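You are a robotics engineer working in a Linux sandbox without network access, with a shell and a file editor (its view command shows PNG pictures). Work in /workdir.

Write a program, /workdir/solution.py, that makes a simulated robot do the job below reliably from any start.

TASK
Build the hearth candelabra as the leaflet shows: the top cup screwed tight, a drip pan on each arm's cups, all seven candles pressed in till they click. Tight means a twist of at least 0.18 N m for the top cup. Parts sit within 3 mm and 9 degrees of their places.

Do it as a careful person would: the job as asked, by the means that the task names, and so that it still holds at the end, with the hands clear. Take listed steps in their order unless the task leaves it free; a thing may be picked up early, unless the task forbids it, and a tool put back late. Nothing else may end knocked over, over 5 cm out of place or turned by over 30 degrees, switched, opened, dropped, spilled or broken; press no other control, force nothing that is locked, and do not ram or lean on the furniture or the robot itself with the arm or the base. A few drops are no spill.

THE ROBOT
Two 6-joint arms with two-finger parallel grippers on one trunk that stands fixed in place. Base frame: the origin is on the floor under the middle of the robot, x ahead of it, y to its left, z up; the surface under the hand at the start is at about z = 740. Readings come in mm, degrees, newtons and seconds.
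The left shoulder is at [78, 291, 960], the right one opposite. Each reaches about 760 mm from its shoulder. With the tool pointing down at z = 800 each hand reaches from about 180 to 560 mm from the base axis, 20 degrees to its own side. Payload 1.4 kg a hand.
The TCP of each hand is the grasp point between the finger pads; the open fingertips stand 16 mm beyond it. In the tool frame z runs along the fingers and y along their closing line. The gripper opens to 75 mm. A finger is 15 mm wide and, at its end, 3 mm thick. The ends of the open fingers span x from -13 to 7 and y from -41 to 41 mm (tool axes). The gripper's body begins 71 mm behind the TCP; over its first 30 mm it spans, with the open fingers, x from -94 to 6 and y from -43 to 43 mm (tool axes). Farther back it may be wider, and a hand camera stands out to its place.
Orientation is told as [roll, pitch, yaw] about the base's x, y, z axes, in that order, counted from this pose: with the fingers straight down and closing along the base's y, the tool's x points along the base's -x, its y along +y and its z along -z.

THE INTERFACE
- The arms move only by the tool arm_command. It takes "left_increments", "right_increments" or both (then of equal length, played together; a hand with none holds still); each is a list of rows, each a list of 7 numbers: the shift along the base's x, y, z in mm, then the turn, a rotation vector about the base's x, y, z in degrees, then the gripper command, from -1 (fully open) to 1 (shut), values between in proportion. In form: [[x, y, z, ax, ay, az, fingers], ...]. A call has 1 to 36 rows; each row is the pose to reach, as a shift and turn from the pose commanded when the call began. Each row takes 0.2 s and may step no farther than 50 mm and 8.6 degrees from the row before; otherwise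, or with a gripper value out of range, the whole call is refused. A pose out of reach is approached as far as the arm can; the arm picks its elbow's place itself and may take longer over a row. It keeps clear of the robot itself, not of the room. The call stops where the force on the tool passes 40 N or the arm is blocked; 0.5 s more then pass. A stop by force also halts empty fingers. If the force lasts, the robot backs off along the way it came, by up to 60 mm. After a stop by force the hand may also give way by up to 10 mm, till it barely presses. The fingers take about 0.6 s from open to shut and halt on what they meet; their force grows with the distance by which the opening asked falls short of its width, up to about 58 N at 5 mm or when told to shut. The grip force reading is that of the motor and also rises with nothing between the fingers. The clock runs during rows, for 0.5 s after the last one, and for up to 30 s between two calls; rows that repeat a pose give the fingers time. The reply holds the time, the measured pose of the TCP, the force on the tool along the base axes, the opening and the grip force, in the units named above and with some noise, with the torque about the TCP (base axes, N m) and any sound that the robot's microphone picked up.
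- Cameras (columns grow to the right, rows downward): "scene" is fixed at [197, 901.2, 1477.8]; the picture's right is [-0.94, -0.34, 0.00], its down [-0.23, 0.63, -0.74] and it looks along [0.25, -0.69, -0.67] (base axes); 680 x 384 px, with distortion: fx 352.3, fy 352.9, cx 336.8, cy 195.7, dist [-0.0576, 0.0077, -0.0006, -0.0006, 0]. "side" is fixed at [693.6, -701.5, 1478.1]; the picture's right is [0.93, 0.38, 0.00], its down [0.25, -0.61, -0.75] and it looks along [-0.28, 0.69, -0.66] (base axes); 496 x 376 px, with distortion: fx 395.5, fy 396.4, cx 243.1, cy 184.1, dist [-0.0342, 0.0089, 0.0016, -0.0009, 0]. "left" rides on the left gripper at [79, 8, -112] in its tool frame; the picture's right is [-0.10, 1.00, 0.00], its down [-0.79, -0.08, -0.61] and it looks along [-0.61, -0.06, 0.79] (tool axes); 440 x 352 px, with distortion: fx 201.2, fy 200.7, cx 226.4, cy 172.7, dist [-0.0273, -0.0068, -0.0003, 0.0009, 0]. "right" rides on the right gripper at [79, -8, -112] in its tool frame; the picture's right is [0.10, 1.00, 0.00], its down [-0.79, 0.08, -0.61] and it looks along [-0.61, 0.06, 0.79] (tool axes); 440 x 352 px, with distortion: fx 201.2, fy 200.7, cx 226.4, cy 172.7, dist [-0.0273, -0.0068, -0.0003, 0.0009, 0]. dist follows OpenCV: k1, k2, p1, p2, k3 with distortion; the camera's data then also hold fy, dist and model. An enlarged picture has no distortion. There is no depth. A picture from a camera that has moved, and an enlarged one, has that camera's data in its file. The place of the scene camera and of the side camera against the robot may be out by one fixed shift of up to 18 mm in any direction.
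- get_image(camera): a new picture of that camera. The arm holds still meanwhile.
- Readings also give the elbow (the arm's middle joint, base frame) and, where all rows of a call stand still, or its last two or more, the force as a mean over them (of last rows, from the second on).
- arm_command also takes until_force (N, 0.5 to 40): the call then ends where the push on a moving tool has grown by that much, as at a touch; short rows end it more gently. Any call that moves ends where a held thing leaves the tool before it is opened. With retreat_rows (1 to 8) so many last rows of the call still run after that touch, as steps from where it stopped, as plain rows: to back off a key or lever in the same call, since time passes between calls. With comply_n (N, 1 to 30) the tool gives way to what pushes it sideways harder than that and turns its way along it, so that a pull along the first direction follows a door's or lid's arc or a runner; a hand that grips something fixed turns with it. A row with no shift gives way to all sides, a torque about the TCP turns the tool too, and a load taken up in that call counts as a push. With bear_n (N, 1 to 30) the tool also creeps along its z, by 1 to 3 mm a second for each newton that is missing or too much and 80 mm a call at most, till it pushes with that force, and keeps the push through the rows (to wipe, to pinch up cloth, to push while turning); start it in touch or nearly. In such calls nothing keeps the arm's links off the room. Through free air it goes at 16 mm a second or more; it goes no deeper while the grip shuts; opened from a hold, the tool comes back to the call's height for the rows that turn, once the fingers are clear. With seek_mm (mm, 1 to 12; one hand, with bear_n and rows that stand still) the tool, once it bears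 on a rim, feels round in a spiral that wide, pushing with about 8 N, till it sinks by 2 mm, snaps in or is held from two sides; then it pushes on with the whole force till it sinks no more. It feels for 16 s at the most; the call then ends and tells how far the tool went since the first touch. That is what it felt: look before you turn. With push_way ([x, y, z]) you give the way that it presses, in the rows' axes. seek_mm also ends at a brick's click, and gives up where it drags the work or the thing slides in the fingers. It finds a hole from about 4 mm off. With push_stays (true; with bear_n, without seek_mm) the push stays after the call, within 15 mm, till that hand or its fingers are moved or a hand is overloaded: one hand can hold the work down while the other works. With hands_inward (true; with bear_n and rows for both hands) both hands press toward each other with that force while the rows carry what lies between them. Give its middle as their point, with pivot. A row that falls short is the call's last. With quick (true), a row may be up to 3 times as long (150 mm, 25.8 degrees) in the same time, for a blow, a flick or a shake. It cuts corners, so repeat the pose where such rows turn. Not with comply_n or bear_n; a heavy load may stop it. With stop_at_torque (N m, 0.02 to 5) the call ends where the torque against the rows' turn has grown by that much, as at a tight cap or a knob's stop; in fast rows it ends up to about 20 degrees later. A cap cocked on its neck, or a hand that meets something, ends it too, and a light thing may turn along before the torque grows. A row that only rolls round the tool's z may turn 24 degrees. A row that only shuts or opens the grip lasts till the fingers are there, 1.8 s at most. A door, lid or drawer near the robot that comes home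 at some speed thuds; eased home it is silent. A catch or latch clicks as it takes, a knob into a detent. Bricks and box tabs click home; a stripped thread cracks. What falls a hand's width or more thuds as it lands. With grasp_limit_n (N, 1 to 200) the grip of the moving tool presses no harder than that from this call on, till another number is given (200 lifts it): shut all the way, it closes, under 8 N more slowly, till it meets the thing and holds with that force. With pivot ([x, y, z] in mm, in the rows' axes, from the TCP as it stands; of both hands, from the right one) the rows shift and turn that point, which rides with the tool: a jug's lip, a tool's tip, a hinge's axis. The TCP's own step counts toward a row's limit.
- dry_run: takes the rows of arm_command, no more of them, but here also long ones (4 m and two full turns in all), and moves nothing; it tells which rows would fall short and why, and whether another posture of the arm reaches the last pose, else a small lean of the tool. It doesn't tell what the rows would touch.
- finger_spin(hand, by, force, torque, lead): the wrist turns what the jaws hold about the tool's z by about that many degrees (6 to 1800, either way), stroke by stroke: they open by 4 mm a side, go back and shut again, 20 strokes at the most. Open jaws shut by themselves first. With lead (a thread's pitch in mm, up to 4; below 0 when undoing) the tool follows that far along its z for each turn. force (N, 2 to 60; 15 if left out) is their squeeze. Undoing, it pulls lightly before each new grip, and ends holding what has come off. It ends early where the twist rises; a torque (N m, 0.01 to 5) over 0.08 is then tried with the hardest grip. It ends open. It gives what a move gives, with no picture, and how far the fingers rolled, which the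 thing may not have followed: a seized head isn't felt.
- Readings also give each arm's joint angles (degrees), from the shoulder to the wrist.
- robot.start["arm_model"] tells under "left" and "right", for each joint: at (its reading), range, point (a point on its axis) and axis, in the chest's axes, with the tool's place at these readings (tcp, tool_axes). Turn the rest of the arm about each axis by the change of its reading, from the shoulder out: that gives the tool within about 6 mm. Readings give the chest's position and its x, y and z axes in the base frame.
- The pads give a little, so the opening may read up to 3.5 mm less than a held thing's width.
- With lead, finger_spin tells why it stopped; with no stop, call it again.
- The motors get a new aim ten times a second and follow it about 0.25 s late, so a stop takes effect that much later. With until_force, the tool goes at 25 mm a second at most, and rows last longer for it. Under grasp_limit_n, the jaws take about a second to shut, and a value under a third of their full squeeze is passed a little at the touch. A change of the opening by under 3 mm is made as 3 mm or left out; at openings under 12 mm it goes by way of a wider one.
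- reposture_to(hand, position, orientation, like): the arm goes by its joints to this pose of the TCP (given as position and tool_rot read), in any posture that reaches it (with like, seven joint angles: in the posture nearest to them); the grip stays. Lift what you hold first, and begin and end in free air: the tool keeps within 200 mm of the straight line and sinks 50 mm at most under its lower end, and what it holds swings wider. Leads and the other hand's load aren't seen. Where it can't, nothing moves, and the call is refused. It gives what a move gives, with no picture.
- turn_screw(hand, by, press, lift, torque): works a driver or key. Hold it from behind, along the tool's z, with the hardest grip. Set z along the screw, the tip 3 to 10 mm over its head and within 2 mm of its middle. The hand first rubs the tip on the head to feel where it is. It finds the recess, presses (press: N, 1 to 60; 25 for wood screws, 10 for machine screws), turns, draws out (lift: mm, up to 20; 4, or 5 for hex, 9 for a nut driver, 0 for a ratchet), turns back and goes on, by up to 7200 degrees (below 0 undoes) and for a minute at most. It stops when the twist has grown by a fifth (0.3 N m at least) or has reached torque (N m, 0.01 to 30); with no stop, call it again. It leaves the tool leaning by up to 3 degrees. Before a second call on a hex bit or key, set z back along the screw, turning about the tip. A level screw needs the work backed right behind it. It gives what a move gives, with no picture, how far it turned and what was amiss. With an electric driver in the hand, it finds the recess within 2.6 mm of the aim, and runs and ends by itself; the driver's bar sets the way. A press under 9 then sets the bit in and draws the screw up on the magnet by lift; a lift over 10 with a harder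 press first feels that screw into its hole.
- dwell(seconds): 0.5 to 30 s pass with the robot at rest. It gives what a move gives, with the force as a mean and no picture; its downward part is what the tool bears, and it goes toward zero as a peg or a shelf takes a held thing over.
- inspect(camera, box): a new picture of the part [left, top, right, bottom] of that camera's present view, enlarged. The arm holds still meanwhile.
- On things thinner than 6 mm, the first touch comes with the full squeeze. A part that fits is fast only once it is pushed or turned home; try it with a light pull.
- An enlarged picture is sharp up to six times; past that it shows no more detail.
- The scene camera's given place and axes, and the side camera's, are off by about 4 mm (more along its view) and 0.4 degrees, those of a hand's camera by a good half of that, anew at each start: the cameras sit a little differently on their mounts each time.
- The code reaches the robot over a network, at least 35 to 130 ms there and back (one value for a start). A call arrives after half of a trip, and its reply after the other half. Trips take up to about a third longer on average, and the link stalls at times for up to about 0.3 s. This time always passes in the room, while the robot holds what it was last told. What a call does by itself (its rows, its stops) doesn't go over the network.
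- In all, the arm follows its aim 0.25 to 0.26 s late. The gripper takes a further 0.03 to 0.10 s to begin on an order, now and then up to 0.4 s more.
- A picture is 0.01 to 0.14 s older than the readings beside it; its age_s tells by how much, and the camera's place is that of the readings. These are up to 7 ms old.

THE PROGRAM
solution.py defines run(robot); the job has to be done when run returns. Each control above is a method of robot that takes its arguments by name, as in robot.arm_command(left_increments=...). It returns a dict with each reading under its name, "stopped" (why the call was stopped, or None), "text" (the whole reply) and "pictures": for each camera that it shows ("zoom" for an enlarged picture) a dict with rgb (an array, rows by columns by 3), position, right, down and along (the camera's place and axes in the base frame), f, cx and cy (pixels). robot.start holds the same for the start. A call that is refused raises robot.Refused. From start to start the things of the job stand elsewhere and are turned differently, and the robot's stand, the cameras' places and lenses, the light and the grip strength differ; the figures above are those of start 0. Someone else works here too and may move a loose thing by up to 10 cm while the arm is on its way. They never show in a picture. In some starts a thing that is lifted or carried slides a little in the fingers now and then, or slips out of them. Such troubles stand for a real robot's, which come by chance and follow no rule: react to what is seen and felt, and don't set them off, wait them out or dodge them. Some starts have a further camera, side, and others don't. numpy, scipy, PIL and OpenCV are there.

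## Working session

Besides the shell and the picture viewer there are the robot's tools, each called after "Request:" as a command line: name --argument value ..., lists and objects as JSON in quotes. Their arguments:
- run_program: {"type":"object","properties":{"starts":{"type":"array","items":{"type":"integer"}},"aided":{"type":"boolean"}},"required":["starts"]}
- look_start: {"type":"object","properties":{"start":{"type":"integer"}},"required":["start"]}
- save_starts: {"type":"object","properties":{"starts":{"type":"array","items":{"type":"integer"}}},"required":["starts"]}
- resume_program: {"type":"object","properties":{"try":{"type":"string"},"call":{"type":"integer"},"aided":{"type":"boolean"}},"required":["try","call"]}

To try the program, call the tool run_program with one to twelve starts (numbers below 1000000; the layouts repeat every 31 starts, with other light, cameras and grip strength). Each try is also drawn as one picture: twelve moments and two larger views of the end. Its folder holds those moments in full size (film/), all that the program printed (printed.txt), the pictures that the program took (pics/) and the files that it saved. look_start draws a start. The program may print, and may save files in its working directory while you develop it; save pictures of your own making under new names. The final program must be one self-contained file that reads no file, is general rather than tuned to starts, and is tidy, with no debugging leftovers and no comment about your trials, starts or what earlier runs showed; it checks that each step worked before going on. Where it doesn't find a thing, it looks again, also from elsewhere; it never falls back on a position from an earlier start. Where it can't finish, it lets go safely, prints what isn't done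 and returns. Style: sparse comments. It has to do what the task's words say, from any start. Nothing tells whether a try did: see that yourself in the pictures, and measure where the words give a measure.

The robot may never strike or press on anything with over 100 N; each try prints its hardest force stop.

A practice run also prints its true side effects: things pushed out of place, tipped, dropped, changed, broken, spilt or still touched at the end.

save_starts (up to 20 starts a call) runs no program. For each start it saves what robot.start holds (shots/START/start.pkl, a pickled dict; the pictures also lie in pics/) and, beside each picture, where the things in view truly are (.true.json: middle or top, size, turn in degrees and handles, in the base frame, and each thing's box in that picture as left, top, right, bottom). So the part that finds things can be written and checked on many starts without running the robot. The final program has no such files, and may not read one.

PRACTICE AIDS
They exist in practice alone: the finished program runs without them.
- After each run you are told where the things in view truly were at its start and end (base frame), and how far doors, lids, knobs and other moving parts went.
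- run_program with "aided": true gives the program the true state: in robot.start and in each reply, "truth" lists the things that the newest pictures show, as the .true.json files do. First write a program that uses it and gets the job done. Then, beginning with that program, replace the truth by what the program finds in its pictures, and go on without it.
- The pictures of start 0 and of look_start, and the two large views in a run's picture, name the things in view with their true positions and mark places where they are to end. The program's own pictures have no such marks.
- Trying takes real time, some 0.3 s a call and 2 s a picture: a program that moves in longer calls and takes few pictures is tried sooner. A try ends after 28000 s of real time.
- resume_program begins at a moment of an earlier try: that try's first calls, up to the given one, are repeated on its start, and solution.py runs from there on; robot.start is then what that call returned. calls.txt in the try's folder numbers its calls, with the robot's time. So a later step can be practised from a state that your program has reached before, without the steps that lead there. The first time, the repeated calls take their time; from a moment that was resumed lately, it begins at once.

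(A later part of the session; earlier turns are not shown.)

```bash
cd /workdir && cat tmp/reh.txt | tail -140; ps aux | grep -c rehearse
```

```text
0 The candelabra is built. [320.  20.] 60 moves 5 ['top cup'] [(-1.62, 'sleeve 1', '0.44'), (-1.49, 'long arm', '0.26')]  10s
1 The candelabra is built. [395. 160.] 0 moves 6 ['top cup', 'top cup'] [(-2.88, 'drip pan on the short arm', '1.78'), (-2.01, 'candle in the top cup', '1.36')]  12s
2 The candelabra is built. [380. 160.] 150 moves 5 ['top cup'] [(-2.53, 'candle on the short arm', '2.25'), (-2.06, 'candle in the top cup', '1.78')]  10s
3 The candelabra is built. [325. 230.] -138 moves 2 ['top cup', 'top cup'] [(-1.59, 'sleeve 1', '0.44'), (-1.51, 'drip pan on the short arm', '1.00')]  9s
5 The candelabra is built. [350.  40.] 120 moves 4 ['top cup'] [(-2.81, 'sleeve 3', '2.25'), (-2.24, 'sleeve 2', '1.00')]  7s
4 The candelabra is built. [320. -20.] 60 moves 4 ['top cup'] [(-1.65, 'sleeve 1', '0.44'), (-1.62, 'sleeve 3', '1.00')]  9s
7 The candelabra is built. [350.  60.] 105 moves 5 ['top cup'] [(-2.94, 'long arm', '0.40'), (-2.06, 'candle in the top cup', '1.78')]  7s
6 The candelabra is built. [320. -20.] 60 moves 4 ['top cup'] [(-1.62, 'sleeve 1', '0.44'), (-1.06, 'sleeve 3', '0.44')]  10s
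8 The candelabra is built. [350.  40.] 135 moves 4 ['top cup', 'top cup'] [(-2.39, 'sleeve 1', '0.44'), (-2.0, 'sleeve 3', '1.36')]  7s
9 The candelabra is built. [350.  40.] 135 moves 4 ['top cup', 'top cup'] [(-1.96, 'sleeve 3', '1.36'), (-1.64, 'sleeve 1', '0.44')]  8s
11 The candelabra is built. [350.  40.] 120 moves 6 ['top cup', 'top cup'] [(-2.37, 'sleeve 3', '1.78'), (-1.63, 'sleeve 1', '0.44')]  9s
10 The candelabra is built. [320. 100.] 60 moves 6 ['top cup', 'top cup', 'candle'] [(-1.64, 'sleeve 1', '0.44'), (-1.3, 'candle on the short arm', '1.00')]  15s
12 Stopped: no drip pan can be brought to its place. Not done: drip pan on the short arm, can [335.  60.] 45 moves 4 ['top cup'] [(-3.03, 'long arm', '0.40'), (-1.62, 'sleeve 1', '0.44')] {' no drip pan can be brought to its place'} 37s
13 The candelabra is built. [335.  80.] 90 moves 6 ['top cup', 'top cup'] [(-1.74, 'sleeve 3', '0.25'), (-1.64, 'candle on the short arm', '1.36')]  105s
14 The candelabra is built. [305.  20.] 60 moves 4 ['top cup'] [(-1.64, 'sleeve 1', '0.44'), (-0.98, 'candle on the long arm', '0.69')]  90s
15 The candelabra is built. [335.  60.] 60 moves 4 ['top cup'] [(-2.86, 'long arm', '0.40'), (-2.07, 'candle in the top cup', '1.78')]  39s
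16 The candelabra is built. [395. 120.] 165 moves 4 ['top cup'] [(-3.15, 'drip pan on the short arm', '2.78'), (-2.62, 'drip pan on the medium arm', '1.78')]  30s
17 The candelabra is built. [395. 100.] 120 moves 5 ['top cup', 'top cup'] [(-2.8, 'sleeve 3', '2.25'), (-2.53, 'candle on the short arm', '2.25')]  21s
18 The candelabra is built. [320.  20.] 60 moves 6 ['top cup'] [(-1.63, 'sleeve 1', '0.44'), (-1.29, 'candle on the long arm', '1.00')]  22s
19 The candelabra is built. [320.  20.] 60 moves 4 ['top cup'] [(-1.95, 'sleeve 3', '1.36'), (-1.64, 'sleeve 1', '0.44')]  14s
20 The candelabra is built. [335.  40.] 75 moves 5 ['top cup'] [(-1.62, 'sleeve 1', '0.44'), (-1.28, 'candle on the short arm', '0.69')]  12s
21 The candelabra is built. [320. -20.] 90 moves 6 ['top cup', 'top cup'] [(-1.63, 'sleeve 1', '0.44'), (-1.03, 'drip pan on the short arm', '0.25')]  17s
22 The candelabra is built. [335.  40.] 60 moves 5 ['top cup', 'top cup'] [(-1.72, 'sleeve 1', '0.44'), (-1.58, 'drip pan on the short arm', '1.36')]  15s
23 The candelabra is built. [335.  40.] 60 moves 4 ['top cup'] [(-1.67, 'candle on the long arm', '1.36'), (-1.62, 'sleeve 1', '0.44')] {' there is no free way'} 15s
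24 The candelabra is built. [305.  20.] 60 moves 4 ['top cup', 'top cup'] [(-3.94, 'drip pan on the short arm', '2.78'), (-1.63, 'sleeve 1', '0.44')]  15s
25 The candelabra is built. [350.  80.] 135 moves 5 ['top cup', 'top cup'] [(-3.1, 'sleeve 3', '2.25'), (-2.37, 'sleeve 2', '1.78')]  16s
26 The candelabra is built. [395. 160.] 0 moves 6 ['top cup'] [(-2.86, 'drip pan on the short arm', '1.78'), (-1.99, 'candle in the top cup', '1.36')]  14s
27 The candelabra is built. [350.  40.] 60 moves 5 ['top cup', 'top cup'] [(-2.38, 'sleeve 3', '1.78'), (-2.29, 'sleeve 2', '1.00')]  12s
28 The candelabra is built. [320. 160.] 60 moves 6 ['top cup', 'top cup'] [(-3.5, 'long arm', '2.50'), (-1.9, 'medium arm', '1.15')]  22s
29 The candelabra is built. [350.  40.] 135 moves 3 ['top cup'] [(-2.29, 'drip pan on the short arm', '1.78'), (-1.69, 'sleeve 1', '0.44')]  26s
30 The candelabra is built. [335.  20.] 60 moves 4 ['top cup'] [(-1.63, 'sleeve 1', '0.44'), (-1.41, 'sleeve 2', '0.25')]  17s
31 The candelabra is built. [320.  20.] 60 moves 5 ['top cup'] [(-1.64, 'sleeve 1', '0.44'), (-1.49, 'long arm', '0.26')]  15s
32 The candelabra is built. [410. 160.] 0 moves 4 ['top cup'] [(-2.06, 'candle in the top cup', '1.78'), (-2.06, 'candle on the short arm', '1.78')]  16s
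33 The candelabra is built. [350.  80.] 90 moves 5 ['top cup'] [(-1.81, 'candle on the short arm', '1.36'), (-1.61, 'sleeve 1', '0.44')]  16s
34 The candelabra is built. [335. 180.] 60 moves 3 ['top cup', 'top cup'] [(-1.79, 'drip pan on the short arm', '1.36'), (-1.63, 'candle in the top cup', '1.36')]  20s
35 The candelabra is built. [320.  20.] 60 moves 3 ['top cup'] [(-1.64, 'sleeve 1', '0.44'), (-1.31, 'sleeve 3', '0.69')]  19s
36 The candelabra is built. [320. -20.] 60 moves 4 ['top cup'] [(-2.36, 'sleeve 3', '1.78'), (-1.94, 'sleeve 2', '0.69')]  12s
37 The candelabra is built. [335.  40.] 75 moves 4 ['medium arm', 'top cup'] [(-1.64, 'sleeve 1', '0.44'), (-1.35, 'sleeve 3', '0.69')]  16s
38 The candelabra is built. [365.  60.] 45 moves 5 ['top cup', 'top cup'] [(-3.57, 'long arm', '2.50'), (-3.35, 'candle on the long arm', '2.78')] {' there is no free way'} 15s
39 The candelabra is built. [350.  40.] 135 moves 3 ['top cup'] [(-2.1, 'sleeve 1', '0.44'), (-1.96, 'sleeve 3', '1.36')]  11s
40 The candelabra is built. [320. -20.] 60 moves 5 ['top cup', 'top cup'] [(-1.62, 'sleeve 1', '0.44'), (-1.43, 'sleeve 3', '0.69')]  13s
41 The candelabra is built. [380. 120.] 15 moves 4 ['top cup'] [(-1.75, 'drip pan on the short arm', '0.69'), (-1.67, 'sleeve 1', '0.44')]  17s
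42 The candelabra is built. [350.  40.] 120 moves 6 ['top cup', 'top cup'] [(-2.37, 'sleeve 3', '1.78'), (-1.63, 'sleeve 1', '0.44')]  13s
43 Stopped: no drip pan can be brought to its place. Not done: drip pan on the short arm, can [380. 120.] 15 moves 5 ['top cup', 'top cup'] [(-3.28, 'long arm', '0.33'), (-1.62, 'sleeve 1', '0.44')] {' no drip pan can be brought to its place'} 14s
44 The candelabra is built. [320.  40.] 60 moves 6 ['top cup'] [(-1.61, 'sleeve 1', '0.44'), (-1.4, 'drip pan on the short arm', '0.69')]  15s
46 The candelabra is built. [335.  80.] 60 moves 4 ['top cup'] [(-2.87, 'long arm', '0.40'), (-1.75, 'sleeve 3', '1.00')]  13s
45 The candelabra is built. [350.  80.] 30 moves 3 ['top cup'] [(-1.64, 'candle on the medium arm', '1.36'), (-1.62, 'sleeve 1', '0.44')]  19s
47 The candelabra is built. [380. 100.] 165 moves 4 ['top cup'] [(-2.56, 'drip pan on the short arm', '2.25'), (-2.13, 'drip pan on the medium arm', '1.78')]  14s
49 The candelabra is built. [335.  40.] 75 moves 6 ['top cup'] [(-1.64, 'sleeve 1', '0.44'), (-1.28, 'candle on the short arm', '0.69')]  19s
48 Stopped: no top cup can be brought to its place. Not done: top cup, drip pan on the long a [380. 100.] 120 moves 3 [] [(-2.89, 'sleeve 3', '2.25'), (-1.81, 'long arm', '0.26')] {' no top cup can be brought to its place'} 30s
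51 The candelabra is built. [335.  20.] 60 moves 5 ['top cup'] [(-1.62, 'sleeve 1', '0.44'), (-1.28, 'candle on the long arm', '1.00')]  15s
50 The candelabra is built. [320.  20.] 60 moves 5 ['top cup', 'top cup'] [(-2.35, 'sleeve 3', '1.78'), (-1.65, 'sleeve 1', '0.44')]  17s
53 The candelabra is built. [350. 180.] -112 moves 1 ['top cup'] [(-2.07, 'candle in the top cup', '1.78'), (-1.69, 'sleeve 1', '0.44')]  11s
52 The candelabra is built. [320. -20.] 90 moves 4 ['top cup'] [(-1.64, 'sleeve 1', '0.44'), (-1.05, 'drip pan on the short arm', '0.25')]  19s
54 The candelabra is built. [320.  40.] 60 moves 4 ['top cup'] [(-1.63, 'sleeve 1', '0.44'), (-1.29, 'candle on the long arm', '1.00')]  15s
55 The candelabra is built. [320.  20.] 60 moves 3 ['top cup'] [(-2.39, 'drip pan on the short arm', '1.36'), (-1.63, 'sleeve 1', '0.44')]  17s
56 The candelabra is built. [335.  20.] 75 moves 5 ['top cup'] [(-2.81, 'sleeve 3', '2.25'), (-2.35, 'sleeve 2', '1.78')]  17s
58 The candelabra is built. [335.  20.] 60 moves 4 ['top cup', 'top cup'] [(-2.37, 'sleeve 3', '1.78'), (-2.27, 'sleeve 2', '1.00')]  15s
57 Stopped: no top cup can be brought to its place. Not done: top cup, drip pan on the long a [395. 180.] 0 moves 4 [] [(-1.72, 'sleeve 1', '0.44'), (-1.01, 'sleeve 2', '0.25')] {' no top cup can be brought to its place'} 27s
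59 The candelabra is built. [320. 180.] 60 moves 5 ['top cup'] [(-3.49, 'long arm', '2.50'), (-2.4, 'medium arm', '1.51')]  17s
60 The candelabra is built. [350.  40.] 135 moves 3 ['top cup'] [(-1.64, 'sleeve 1', '0.44'), (-1.34, 'drip pan on the short arm', '1.00')]  15s
61 The candelabra is built. [350.  40.] 135 moves 5 ['top cup'] [(-1.62, 'sleeve 1', '0.44'), (-1.25, 'candle on the medium arm', '1.00')]  14s
62 The candelabra is built. [320.  20.] 60 moves 5 ['top cup'] [(-1.68, 'sleeve 1', '0.44'), (-1.29, 'candle on the long arm', '1.00')]  18s
63 The candelabra is built. [395. 180.] 15 moves 6 ['top cup', 'top cup'] [(-2.06, 'candle in the top cup', '1.78'), (-1.96, 'drip pan on the short arm', '1.36')]  24s
64 The candelabra is built. [365. 160.] 150 moves 6 ['top cup', 'top cup'] [(-2.07, 'candle on the short arm', '1.78'), (-2.06, 'candle in the top cup', '1.78')]  29s
65 The candelabra is built. [309. 229.] -98 moves 3 ['top cup', 'top cup'] [(-3.44, 'drip pan on the short arm', '2.78'), (-1.66, 'sleeve 1', '0.44')]  25s
66 The candelabra is built. [335.  40.] 105 moves 4 ['top cup', 'top cup'] [(-1.76, 'sleeve 1', '0.44'), (-1.62, 'sleeve 3', '1.00')]  26s
67 The candelabra is built. [350.  40.] 120 moves 5 ['top cup', 'top cup'] [(-2.37, 'sleeve 3', '1.78'), (-2.22, 'sleeve 2', '0.69')]  17s
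69 The candelabra is built. [365.  80.] 30 moves 4 ['top cup'] [(-3.46, 'long arm', '2.50'), (-3.06, 'candle on the long arm', '2.78')]  15s
68 The candelabra is built. [320. -20.] 60 moves 4 ['top cup'] [(-1.62, 'sleeve 1', '0.44'), (-1.62, 'sleeve 3', '1.00')]  22s
71 The candelabra is built. [365.  60.] 135 moves 3 ['top cup'] [(-1.98, 'sleeve 3', '1.36'), (-1.64, 'sleeve 1', '0.44')]  18s
70 The candelabra is built. [350.  40.] 120 moves 4 ['medium arm', 'top cup', 'top cup'] [(-2.36, 'sleeve 3', '1.78'), (-2.24, 'sleeve 1', '0.44')]  20s
73 The candelabra is built. [320. -20.] 75 moves 4 ['top cup'] [(-1.94, 'sleeve 3', '1.00'), (-1.64, 'sleeve 1', '0.44')]  25s
72 The candelabra is built. [380. 100.] 0 moves 5 ['top cup', 'top cup'] [(-1.69, 'sleeve 1', '0.44'), (-1.64, 'candle on the medium arm', '1.36')]  41s
74 Stopped: no drip pan can be brought to its place. Not done: drip pan on the short arm, can [365.  80.] 30 moves 4 ['top cup'] [(-3.16, 'long arm', '0.33'), (-1.62, 'sleeve 1', '0.44')] {' no drip pan can be brought to its place'} 22s
75 The candelabra is built. [335. 100.] 75 moves 6 ['top cup', 'top cup'] [(-3.32, 'drip pan on the short arm', '2.25'), (-1.68, 'sleeve 3', '0.44')]  34s
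76 The candelabra is built. [395. 160.] 15 moves 4 ['top cup'] [(-1.8, 'drip pan on the short arm', '1.36'), (-1.66, 'sleeve 1', '0.44')]  28s
77 The candelabra is built. [350.  60.] 60 moves 4 ['top cup'] [(-2.69, 'long arm', '0.19'), (-2.07, 'sleeve 3', '1.36')]  21s
78 The candelabra is built. [380. 100.] 0 moves 5 ['top cup', 'top cup'] [(-3.55, 'drip pan on the short arm', '2.78'), (-2.52, 'candle on the medium arm', '2.25')]  21s
80 The candelabra is built. [320.  20.] 60 moves 6 ['top cup'] [(-1.63, 'sleeve 1', '0.44'), (-1.29, 'candle on the long arm', '1.00')]  25s
81 The candelabra is built. [320.  20.] 60 moves 4 ['top cup'] [(-2.14, 'sleeve 3', '1.36'), (-1.62, 'sleeve 1', '0.44')]  17s
82 The candelabra is built. [365.  60.] 135 moves 5 ['top cup'] [(-1.64, 'sleeve 1', '0.44'), (-1.63, 'candle on the medium arm', '1.36')]  15s
79 Stopped: no top cup can be brought to its place. Not done: top cup, drip pan on the long a [395. 100.] 120 moves 3 [] [(-2.8, 'sleeve 3', '2.25'), (-2.58, 'long arm', '0.19')] {' no top cup can be brought to its place'} 69s
83 The candelabra is built. [320. -20.] 75 moves 4 ['top cup'] [(-1.62, 'sleeve 1', '0.44'), (-1.02, 'drip pan on the short arm', '0.11')]  19s
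84 The candelabra is built. [320. 140.] 75 moves 4 ['top cup', 'top cup'] [(-1.68, 'sleeve 1', '0.44'), (-1.43, 'candle on the short arm', '1.00')]  14s
85 The candelabra is built. [365.  60.] 105 moves 4 ['top cup'] [(-1.96, 'sleeve 3', '1.00'), (-1.76, 'candle on the short arm', '1.36')]  11s
86 The candelabra is built. [395. 120.] 0 moves 4 ['top cup'] [(-3.17, 'drip pan on the medium arm', '2.78'), (-1.98, 'drip pan on the short arm', '1.00')]  16s
87 The candelabra is built. [365.  80.] 150 moves 5 ['top cup', 'top cup'] [(-3.29, 'sleeve 3', '2.78'), (-2.38, 'sleeve 2', '1.78')]  16s
88 The candelabra is built. [380. 160.] 150 moves 6 ['top cup', 'top cup'] [(-2.5, 'drip pan on the short arm', '1.36'), (-2.5, 'drip pan on the short arm', '2.25')]  18s
89 The candelabra is built. [335.  40.] 60 moves 4 ['top cup'] [(-2.37, 'sleeve 3', '1.78'), (-2.04, 'sleeve 2', '0.69')]  17s
90 The candelabra is built. [320.  20.] 60 moves 6 ['top cup', 'top cup'] [(-3.46, 'long arm', '2.50'), (-2.31, 'medium arm', '1.51')]  17s
91 The candelabra is built. [320.  20.] 60 moves 4 ['top cup'] [(-2.16, 'drip pan on the short arm', '1.78'), (-1.65, 'sleeve 1', '0.44')]  16s
93 The candelabra is built. [320.  20.] 60 moves 4 ['top cup'] [(-2.61, 'long arm', '0.19'), (-1.63, 'sleeve 1', '0.44')]  14s
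92 The candelabra is built. [320. -20.] 60 moves 6 ['top cup'] [(-1.63, 'sleeve 1', '0.44'), (-0.93, 'sleeve 2', '0.25')]  17s
94 The candelabra is built. [320.  40.] 60 moves 5 ['top cup'] [(-1.63, 'sleeve 1', '0.44'), (-1.31, 'sleeve 3', '0.69')]  21s
95 The candelabra is built. [380. 160.] 150 moves 6 ['top cup', 'top cup'] [(-2.52, 'candle on the short arm', '2.25'), (-2.07, 'candle on the medium arm', '1.78')]  23s
96 The candelabra is built. [306. 250.] -127 moves 2 ['top cup', 'top cup'] [(-3.16, 'drip pan on the short arm', '2.25'), (-1.63, 'candle in the top cup', '1.00')]  20s
97 The candelabra is built. [320. -20.] 60 moves 4 ['top cup'] [(-1.64, 'sleeve 1', '0.44'), (-1.34, 'sleeve 3', '0.69')]  20s
98 The candelabra is built. [320. -20.] 60 moves 4 ['top cup'] [(-2.37, 'sleeve 3', '1.78'), (-1.93, 'sleeve 2', '1.00')]  19s
99 The candelabra is built. [335.  40.] 75 moves 4 ['medium arm', 'top cup'] [(-1.64, 'sleeve 1', '0.44'), (-1.28, 'candle on the short arm', '0.69')]  23s
100 The candelabra is built. [320.  20.] 60 moves 4 ['top cup'] [(-2.61, 'long arm', '0.19'), (-1.65, 'sleeve 1', '0.44')]  17s
101 The candelabra is built. [350.  40.] 120 moves 4 ['medium arm', 'top cup', 'top cup'] [(-1.96, 'sleeve 3', '1.36'), (-1.89, 'sleeve 1', '0.69')]  15s
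102 The candelabra is built. [350.  40.] 60 moves 4 ['top cup'] [(-2.07, 'sleeve 3', '1.36'), (-1.7, 'drip pan on the long arm', '1.36')]  13s
103 The candelabra is built. [320.  40.] 60 moves 5 ['top cup'] [(-1.82, 'drip pan on the short arm', '1.00'), (-1.61, 'sleeve 1', '0.44')]  20s
104 The candelabra is built. [350.  40.] 105 moves 6 ['top cup', 'top cup'] [(-2.49, 'short arm', '1.93'), (-2.37, 'sleeve 3', '1.78')]  17s
105 Stopped: no drip pan can be brought to its place. Not done: drip pan on the short arm, can [335.  60.] 45 moves 6 ['top cup', 'top cup'] [(-3.61, 'long arm', '2.50'), (-1.62, 'sleeve 1', '0.44')] {' no drip pan can be brought to its place'} 20s
106 The candelabra is built. [350.  80.] 90 moves 8 ['top cup'] [(-1.8, 'candle on the short arm', '1.36'), (-1.61, 'sleeve 1', '0.44')]  24s
107 The candelabra is built. [305. -20.] 60 moves 4 ['top cup'] [(-1.63, 'sleeve 1', '0.44'), (-1.02, 'sleeve 3', '0.25')]  17s
108 The candelabra is built. [395. 100.] 120 moves 5 ['top cup', 'top cup'] [(-3.38, 'long arm', '2.50'), (-3.16, 'sleeve 3', '2.25')]  14s
109 Stopped: no drip pan can be brought to its place. Not done: drip pan on the short arm, can [410. 140.] 165 moves 4 ['top cup'] [(-2.75, 'drip pan on the medium arm', '2.25'), (-2.54, 'drip pan on the short arm', '2.25')] {' no drip pan can be brought to its place'} 26s
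110 The candelabra is built. [395. 100.] 120 moves 4 ['top cup'] [(-2.94, 'sleeve 3', '2.25'), (-2.77, 'long arm', '0.40')]  28s
111 The candelabra is built. [320.  20.] 60 moves 6 ['top cup'] [(-1.63, 'sleeve 1', '0.44'), (-1.29, 'candle on the long arm', '1.00')]  45s
112 The candelabra is built. [335.  20.] 75 moves 5 ['top cup'] [(-1.63, 'sleeve 1', '0.44'), (-1.61, 'sleeve 3', '1.00')]  44s
113 The candelabra is built. [365.  60.] 135 moves 5 ['top cup'] [(-1.64, 'candle on the short arm', '1.36'), (-1.64, 'sleeve 1', '0.44')]  32s
114 The candelabra is built. [320. -20.] 75 moves 5 ['medium arm', 'top cup'] [(-1.63, 'sleeve 1', '0.44'), (-0.99, 'drip pan on the short arm', '0.11')]  43s
115 The candelabra is built. [350.  80.] 75 moves 3 ['top cup'] [(-2.36, 'drip pan on the short arm', '1.78'), (-1.7, 'sleeve 1', '0.44')]  28s
116 The candelabra is built. [335.  40.] 75 moves 5 ['top cup'] [(-1.68, 'sleeve 1', '0.44'), (-1.3, 'sleeve 3', '0.69')]  25s
117 The candelabra is built. [305.  40.] 60 moves 3 ['top cup'] [(-3.18, 'drip pan on the short arm', '2.25'), (-1.62, 'sleeve 1', '0.44')]  22s
118 The candelabra is built. [335.  20.] 75 moves 5 ['top cup'] [(-3.25, 'sleeve 3', '2.25'), (-2.36, 'sleeve 2', '1.78')]  18s
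119 The candelabra is built. [380. 180.] 15 moves 7 ['top cup'] [(-2.44, 'drip pan on the short arm', '1.78'), (-1.96, 'sleeve 3', '1.36')]  17s
120 The candelabra is built. [335.  20.] 60 moves 4 ['top cup', 'top cup'] [(-2.4, 'sleeve 2', '1.78'), (-1.88, 'sleeve 3', '1.00')]  17s
121 The candelabra is built. [320. 140.] 60 moves 5 ['top cup'] [(-3.51, 'long arm', '2.50'), (-1.7, 'medium arm', '0.77')]  23s
122 The candelabra is built. [350.  40.] 150 moves 2 ['top cup'] [(-1.72, 'sleeve 1', '0.44'), (-1.31, 'candle on the medium arm', '1.00')]  20s
123 The candelabra is built. [320. -20.] 75 moves 5 ['top cup'] [(-1.62, 'sleeve 1', '0.44'), (-1.01, 'sleeve 3', '0.11')]  16s
1
```

```bash
cd /workdir && cat src/a_geom.py src/b_shapes.py src/d_parts.py
```

```text
import collections
import contextlib
import functools
import itertools
import math

import cv2
import numpy as np
from scipy.sparse.csgraph import dijkstra
from scipy.spatial import ConvexHull, cKDTree
from scipy.spatial.transform import Rotation

UP = np.array([0.0, 0.0, 1.0])
TOOL_DOWN = np.diag([-1.0, 1.0, -1.0])
SIDE = {"left": 1.0, "right": -1.0}


def vec(*values):
    return np.array(values, float)


def unit(v):
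    return v / (np.linalg.norm(v) + 1e-12)


def wrap(angle, period=360.0):
    return (angle + period / 2) % period - period / 2


def turn(rotvec):
    """Rotation matrix of a rotation vector in degrees."""
    return cv2.Rodrigues(np.radians(np.asarray(rotvec, float)))[0]


def rotvec_of(R):
    return np.degrees(Rotation.from_matrix(R).as_rotvec())


def about(axis, angle):
    """Rotation matrices about one axis, for an angle or an array of them."""
    k = "xyz".index(axis)
    i, j = (k + 1) % 3, (k + 2) % 3
    R = np.zeros(np.shape(angle) + (3, 3))
    R[..., i, i] = R[..., j, j] = np.cos(np.radians(angle))
    R[..., j, i] = np.sin(np.radians(angle))
    R[..., i, j], R[..., k, k] = -R[..., j, i], 1
    return R


def heading(angle):
    return vec(math.cos(math.radians(angle)), math.sin(math.radians(angle)), 0)


def bearing(v):
    return np.degrees(np.arctan2(v[..., 1], v[..., 0]))


def align(a, b):
    """The smallest rotation that takes direction a to direction b."""
    axis = np.cross(a, b)
    return turn(unit(axis) * math.degrees(math.atan2(np.linalg.norm(axis), a @ b)))


def pose(p, R=np.eye(3)):
    T = np.zeros(np.broadcast_shapes(np.shape(p)[:-1], R.shape[:-2]) + (4, 4))
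    T[..., :3, :3], T[..., :3, 3], T[..., 3, 3] = R, p, 1
    return T


def inv(T):
    return pose(-T[:3, :3].T @ T[:3, 3], T[:3, :3].T)


def apply(T, points):
    if T.ndim == 2:
        return np.asarray(points) @ T[:3, :3].T + T[:3, 3]
    return points @ T[..., :3, :3].swapaxes(-1, -2) + T[..., None, :3, 3]


def shifted(T, by):
    return pose(T[..., :3, 3] + by, T[..., :3, :3])


def raised(T, by):
    return shifted(T, np.asarray(by)[..., None] * UP)


def spun(angle):
    return pose((0, 0, 0), about("z", angle))


def apart(a, b):
    return np.linalg.norm(a[:3, 3] - b[:3, 3])


def tool_pose(p, yaw, lean):
    """Closing line level; the fingers lean towards the bearing `yaw`, with the camera behind them."""
    return pose(p, about("z", yaw) @ about("y", -lean) @ TOOL_DOWN)


# ---------------------------------------------------------------- arm kinematics

JOINT_RANGE = np.array([[-148, 148], [-88, 118], [26, 175], [-88, 88], [-88, 88], [-118, 118]], float)
UPPER_ARM, FOREARM, FOREARM_RISE = 264.0, math.hypot(245, 60), math.degrees(math.atan2(60, 245))
WRIST_LINK, WRIST_TO_TCP = 74.0, vec(44.0, 0.0, 166.3)


def shoulder(side):
    return vec(60.0, 300.0 * SIDE[side], 960.0)


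def links(side, q):
    """Origins and axes of the six joints, and the tool pose."""
    q1, q2, q3, q4, q5, q6 = np.moveaxis(q, -1, 0)
    R1 = about("z", q1)
    p2 = shoulder(side) + 20 * R1[..., 0]
    p3 = p2 + R1 @ about("y", q2) @ vec(0, 0, UPPER_ARM)
    p4 = p3 + R1 @ about("y", q2 + q3 - 90) @ vec(245, 0, 60)
    R4 = R1 @ about("y", q2 + q3 + q4 - 180)
    p5 = p4 - WRIST_LINK * R4[..., 2]
    R5 = R4 @ about("x", q5)
    R = R5 @ about("z", q6) @ TOOL_DOWN
    origins = np.stack([p2 - 20 * R1[..., 0], p2, p3, p4, p5, p5], -2)
    axes = np.stack([R1[..., 2], R1[..., 1], R1[..., 1], R1[..., 1], R4[..., 0], R5[..., 2]], -2)
    return origins, axes, pose(p5 + R @ WRIST_TO_TCP, R)


def joints_for(side, T):
    """Joint angles that give the tool pose; out of their range where the pose is out of reach."""
    x, y, z = np.moveaxis(T[..., :3, 3] - T[..., :3, :3] @ WRIST_TO_TCP - shoulder(side), -1, 0)
    az = np.arctan2(y, x)
    M = about("z", -np.degrees(az)) @ T[..., :3, :3] @ TOOL_DOWN
    pitch = np.arctan2(M[..., 0, 2], M[..., 2, 2])
    swing = -np.arcsin(np.clip(M[..., 1, 2], -1, 1))
    roll = np.arctan2(M[..., 1, 0], M[..., 1, 1])
    r, z = np.hypot(x, y) - 20 + WRIST_LINK * np.sin(pitch), z + WRIST_LINK * np.cos(pitch)
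    d = np.clip(np.hypot(r, z), 40, UPPER_ARM + FOREARM - 0.01)
    q2 = np.arctan2(r, z) - np.arccos((UPPER_ARM ** 2 + d * d - FOREARM ** 2) / (2 * UPPER_ARM * d))
    q3 = np.arccos((d * d - UPPER_ARM ** 2 - FOREARM ** 2) / (2 * UPPER_ARM * FOREARM)) + math.radians(FOREARM_RISE)
    return np.degrees(np.stack([az, q2, q3, pitch + np.pi - q2 - q3, swing, roll], -1))


def joint_margin(q):
    """Degrees left to the nearest joint stop or to the stretched elbow."""
    return np.minimum(q - JOINT_RANGE[:, 0], JOINT_RANGE[:, 1] - q).min(-1)
# ---------------------------------------------------------------- shapes of the parts

HEX_NORMALS = np.array([heading(a)[:2] for a in (0, 60, 120)])


class Turned:
    """A solid given by its (radius, height) outline; round, or hexagonal with the radius taken to a flat."""

    def __init__(self, outline, x=0.0, hexagon=False, brass=False, plain=()):
        self.outline = np.array(outline, float)
        self.x, self.hexagon, self.brass, self.plain = x, hexagon, brass, plain
        self.top, self.bottom = self.outline[:, 1].max(), self.outline[:, 1].min()
        self.radius = self.outline[:, 0].max() * (1.155 if hexagon else 1.0)
        self.mask = np.zeros((int((self.top - self.bottom) * 10) + 9, int(self.radius * 10) + 9), np.uint8)
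        corners = np.round((self.outline - [0, self.bottom]) * 10 + [0, 4]).astype(np.int32)
        cv2.fillPoly(self.mask, [corners], 1)
        self.mask = cv2.erode(self.mask, np.ones((5, 5), np.uint8)) > 0

    def contains(self, p):
        xy = p[..., :2] - [self.x, 0]
        r = np.abs(xy @ HEX_NORMALS.T).max(-1) if self.hexagon else np.hypot(xy[..., 0], xy[..., 1])
        rows = np.clip((p[..., 2] - self.bottom) * 10 + 4.5, 0, self.mask.shape[0] - 1).astype(int)
        return self.mask[rows, np.minimum(r * 10 + 0.5, self.mask.shape[1] - 1).astype(int)]

    def bounds(self):
        return vec(self.x - self.radius, -self.radius, self.bottom), vec(self.x + self.radius, self.radius, self.top)

    def ring(self, r, z, n):
        a = np.radians(30 + 60 * np.arange(6)) if self.hexagon else np.arange(n) * 2 * np.pi / n
        r = r * (1.1547 if self.hexagon else 1.0)
        return np.c_[self.x + r * np.cos(a), r * np.sin(a), np.full(len(a), z)]

    def edges(self, eye, step):
        """Points and tangents of the creases and of the outline as seen from `eye`."""
        out = []
        view = eye - [self.x, 0, 0]
        for i, (r, z) in enumerate(self.outline):
            r1, z1 = self.outline[(i + 1) % len(self.outline)]
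            if r > 0 and i not in self.plain:
                ring = self.ring(r, z, max(12, int(6.3 * r / step)))
                if self.hexagon:
                    out += [segment(a, b, step) for a, b in zip(ring, np.roll(ring, 1, 0))]
                else:
                    out.append(np.c_[ring, -ring[:, 1] / r, (ring[:, 0] - self.x) / r, 0 * ring[:, 0]])
            if min(r, r1) <= 0 or z1 - z < 2.5:
                continue
            if self.hexagon:
                out += [segment(a, b, step) for a, b in zip(self.ring(r, z, 6), self.ring(r1, z1, 6))]
                continue
            c = (r + (r1 - r) / (z1 - z) * (view[2] - z)) / max(math.hypot(view[0], view[1]), 1e-6)
            if abs(c) < 1:
                for sign in (-1, 1):
                    d = heading(bearing(view) + sign * math.degrees(math.acos(c)))
                    out.append(segment(d * r + [self.x, 0, z], d * r1 + [self.x, 0, z1], step))
        return out

    def hulls(self):
        """Convex pieces that together cover the solid."""
        pairs = zip(self.outline, np.roll(self.outline, -1, 0))
        return [np.r_[self.ring(*a, 24), self.ring(*b, 24)] for a, b in pairs if b[1] > a[1]]


class Convex:
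    """The hull of some corners, with the lines that show as edges."""

    brass = False

    def __init__(self, corners, lines=()):
        self.corners, self.lines = np.array(corners, float), [np.array(line, float) for line in lines]
        self.planes = np.unique(ConvexHull(self.corners).equations.round(4), axis=0)

    def contains(self, p):
        return (p @ self.planes[:, :3].T + self.planes[:, 3] < -0.2).all(-1)

    def bounds(self):
        return self.corners.min(0), self.corners.max(0)

    def edges(self, eye, step):
        return [segment(a, b, step) for line in self.lines for a, b in zip(line, line[1:])]

    def hulls(self):
        return [self.corners]


def block(xs, ys, zs, sharp=""):
    """A box whose edges along the axes named in `sharp` show."""
    corners = np.array(list(itertools.product(xs, ys, zs)), float)
    pairs = [(a, b) for a, b in itertools.combinations(corners, 2) if (a != b).sum() == 1]
    return Convex(corners, [(a, b) for a, b in pairs if "xyz"[np.argmax(a != b)] in sharp])


def segment(a, b, step):
    n = max(2, int(np.linalg.norm(b - a) / step))
    t = (np.arange(n)[:, None] + 0.5) / n
    return np.c_[a + t * (b - a), np.tile(unit(b - a), (n, 1))]


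def hidden(points, eye, solids, T=np.eye(4)):
    """Which of the points are behind the solids (at pose T) when seen from `eye`."""
    to_local = inv(T)
    points, eye = apply(to_local, points), apply(to_local, eye)
    rays = eye - points
    length = np.linalg.norm(rays, axis=1)
    rays = rays / length[:, None]
    out = np.zeros(len(points), bool)
    safe = np.where(np.abs(rays) < 1e-9, 1e-9, rays)
    for solid in solids:
        low, high = solid.bounds()
        a, b = (low - points) / safe, (high - points) / safe
        enter = np.maximum(np.minimum(a, b).max(1), 0.3)
        leave = np.minimum(np.maximum(a, b).min(1), length)
        k = np.flatnonzero((leave > enter) & ~out)
        if len(k):
            t = enter[k, None] + (leave - enter)[k, None] * np.linspace(0, 1, 40) ** 1.6
            out[k] = solid.contains(points[k, None] + t[..., None] * rays[k, None]).any(1)
    return out
# ---------------------------------------------------------------- the parts and the gripper

TABLE = 740.0
ROD_TOP, ROSETTE_TOP, SLEEVE_HEIGHT, HUB_HEIGHT = 174.0, 36.0, 28.0, 14.0
FLANGE_TOP, SOCKET_TOP, SOCKET_FLOOR = 16.0, 40.0, 18.0
CUP_TOP, CUP_FLOOR, CUP_RADIUS = 41.0, 19.0, 15.7
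ARM_SPANS = {"long arm": 135.0, "medium arm": 105.0, "short arm": 75.0}
RACK_HOLES = [vec(52 * i - 78, 52 * j - 26, 6) for i in range(4) for j in range(2)]
ANY_SPIN = range(0, 360, 12)
LEANS = [*range(-60, 61, 5), 75, 90, 105, 120]


def socket_outline(top):
    return [(13, top - 0.5), (12.5, top), (11.25, top), (10.25, top - 1), (10.25, top - 22), (0, top - 22)]


def arm_solids(span):
    solids = [Turned([(7.2, 0), (13.5, 0), (13.5, HUB_HEIGHT), (7.2, HUB_HEIGHT)], hexagon=True)]
    for end in (-1, 1):
        solids += [block((end * 13.5, end * (span - 8)), (-5.65, 5.65), (1.5, 12.2), "x"),
                   Turned([(0, 0), (9, 0), (9, 14), (0, 14)], end * span, plain=(1, 2)),
                   Turned([(0, 14), (18, 14), (18, FLANGE_TOP), (0, FLANGE_TOP)], end * span),
                   Turned([(0, FLANGE_TOP), (13, FLANGE_TOP)] + socket_outline(SOCKET_TOP), end * span, brass=True)]
    return solids


Grasp = collections.namedtuple("Grasp", "pose width cost")


def grasp(point, width, lean, depth, yaw=0.0, across=0.0, cost=0.0):
    """A hold on a part whose `point` lies `depth` mm beyond the TCP; a steep tool has the best view."""
    return Grasp(tool_pose(point, yaw, lean) @ pose((-across, 0, -depth)), width, cost + min(abs(lean) / 30, 2) ** 2)


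def end_grasps(length):
    return [Grasp(pose((0, 0, length / 2), about("x", s)) @ pose((0, 0, -6)), length, 4.0) for s in (-90, 90)]


class Kind:
    """A sort of part: its shape, the spins about its z that leave it alike, the tilts it rests at, its grasps."""

    def __init__(self, name, solids, spins=ANY_SPIN, tilts=(0,), weight=0.0, grasps=()):
        self.name, self.solids, self.spins, self.round = name, solids, spun(spins), spins is ANY_SPIN
        self.tilts, self.weight, self.grasps = tilts, weight, sorted(grasps, key=lambda g: g.cost)
        self.skin = np.concatenate([e[:, :3] for s in solids for e in s.edges(vec(1e4, 0, 0), 9.0)])
        self.middle = vec(0, 0, self.skin[:, 2].max() / 2)
        self.radius = np.hypot(self.skin[:, 0], self.skin[:, 1]).max()
        self.patches = [s for s in solids if s.brass] or solids
        self.spot = sum(self.patches[0].bounds()) / 2


FOOT = Kind("foot", [
    Turned([(0, 0), (67.3, 0), (70, 2.7), (70, 25.7), (0, 25.7)], plain=(1,)),
    Turned([(0, 25.7), (23.85, 25.7), (23.85, 27.5), (12, ROSETTE_TOP), (0, ROSETTE_TOP)], brass=True, plain=(3,)),
    Turned([(0, ROSETTE_TOP), (7, ROSETTE_TOP), (7, 153), (4.85, 159), (0, 159)], hexagon=True),
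    Turned([(0, 159), (3.9, 159), (3.9, ROD_TOP - 1), (2.95, ROD_TOP), (0, ROD_TOP)])],
    range(0, 360, 60), weight=14.0, grasps=[grasp((0, 0, 122), 14, lean, 0, 30) for lean in range(0, 71, 5)])
SLEEVE = Kind("sleeve", [
    Turned([(8.5, 0), (12, 0), (12.5, 0.5), (12.5, 27.5), (12, SLEEVE_HEIGHT), (8.5, SLEEVE_HEIGHT)], brass=True)],
    tilts=(0, 90), weight=0.6, grasps=[grasp((0, 0, 16), 25, lean, 6) for lean in LEANS] + end_grasps(SLEEVE_HEIGHT))
CUP = Kind("top cup", [
    Turned([(4.2, 0), (15.2, 0), (15.7, 0.5), (15.7, 16.5), (15.2, 17), (13, 17)] + socket_outline(CUP_TOP)
           + [(0, 17), (4.2, 17)], brass=True)],
    tilts=(0, 90, 180), weight=1.3, grasps=[grasp((0, 0, 12), 31, lean, 8) for lean in LEANS] + end_grasps(CUP_TOP))
PAN = Kind("drip pan", [
    Turned([(13.7, 0), (25.2, 0), (26, 0.8), (26, 10), (24.45, 10), (22.5, 7.5), (17, 7.5), (15.5, 9), (13.7, 9)],
           brass=True)],
    tilts=(0, 180), weight=0.9,
    grasps=[grasp((0, 0, 5), 52, lean, 13, across=np.clip(lean / 10, -4, 4)) for lean in range(-30, 51, 5)])
CANDLE = Kind("candle", [Turned([(0, 0), (7.5, 0), (10, 4), (10, 88), (3, 96), (0, 96)])],
              tilts=(0, 90), weight=0.3, grasps=[grasp((0, 0, 70), 20, lean, 2) for lean in LEANS])
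ARMS = [Kind(name, arm_solids(span), (0, 180), weight=1.3 + span / 50,
             grasps=[grasp((x, 0, 9), 12, lean, 10, cost=abs(x - 30) / 40)
                     for x in (-30, 27, 36) for lean in range(-30, 46, 5)])
        for name, span in ARM_SPANS.items()]
RACK = Kind("rack", [block((-100, 100), (-48, 48), (0, 28), "xyz")], (0, 180))
INVENTORY = {RACK: 1, FOOT: 1, **dict.fromkeys(ARMS, 1), CUP: 1, PAN: 6, SLEEVE: 3, CANDLE: 7}

# Sections of a finger: z, its back edge's x, and how far its inner and outer faces lie outside the opening.
FINGER = np.array([(16, -5, 0, 3), (2, -18, 0, 5.5), (-11, -29, 0, 7.6), (-39, -62, 1, 19.5), (-54, -99, 3, 27),
                   (-72, -99, 4.5, 31)], float)
FINGER_OUTLINE = [[(6, 3, 14.7), (6, 7.6, -11), (6, 19.85, -40.3)], [(6, 0.3, 15.7), (6, 2.5, 15.7)],
                  [(5.5, 0, 15.7), (-4.6, 0, 15.7), (-17.3, 0, 1.8), (-33, 0, -22.3)]]


@functools.lru_cache(None)
def gripper_solids(width):
    """What of the gripper the hand camera sees; the fingers' outline holds at full opening."""
    solids = [block((-99, 9), (-width / 2 - 31, width / 2 + 31), (-190, -58))]
    for sign in (-1, 1):
        def place(points):
            return (np.array(points, float) + [0, width / 2, 0]) * [1, sign, 1]
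        rings = [[(x, y, z) for x in (back, 6) for y in (inner, outer)] for z, back, inner, outer in FINGER]
        solids += [Convex(place(rings[0] + rings[1] + rings[2]), map(place, FINGER_OUTLINE)),
                   Convex(place(rings[2] + rings[3] + rings[4] + rings[5]))]
    return solids


@functools.lru_cache(None)
def gripper_spheres(side, width):
    """Centres (tool frame) and radii of spheres that cover the gripper with some room to spare."""
    balls = []
    for z in (16, 9, 2, -6, -14, -24, -34, -44, -54, -66):
        back, inner, outer = (np.interp(-z, -FINGER[:, 0], FINGER[:, k]) for k in (1, 2, 3))
        for x in np.linspace(back, 6, int((6 - back) / 11) + 2):
            balls += [(x, s * (width / 2 + y), z, max(0, -z / 25)) for s in (-1, 1) for y in (inner, outer)]
    balls += [(x, y, -81, 14) for x in np.linspace(-85, -3, 7) for y in np.linspace(-36, 36, 6)]
    balls += [(-85, 0, -98, 22), (84, 8 * SIDE[side], -120, 21)] + [(-44, 0, z, 35) for z in range(-100, -170, -20)]
    balls += [(x, 8 * SIDE[side], -122, 10) for x in range(-10, 75, 10)]
    return np.array(balls, float)


def camera_mount(side):
    s = SIDE[side]
    u, _, vt = np.linalg.svd(np.array([[-0.0977 * s, 0.9952, 0], [-0.7871, -0.0773 * s, -0.612],
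                                       [-0.609, -0.0598 * s, 0.7909]]).T)
    return pose((79.5, 7.8 * s, -112.2), u @ vt)
```

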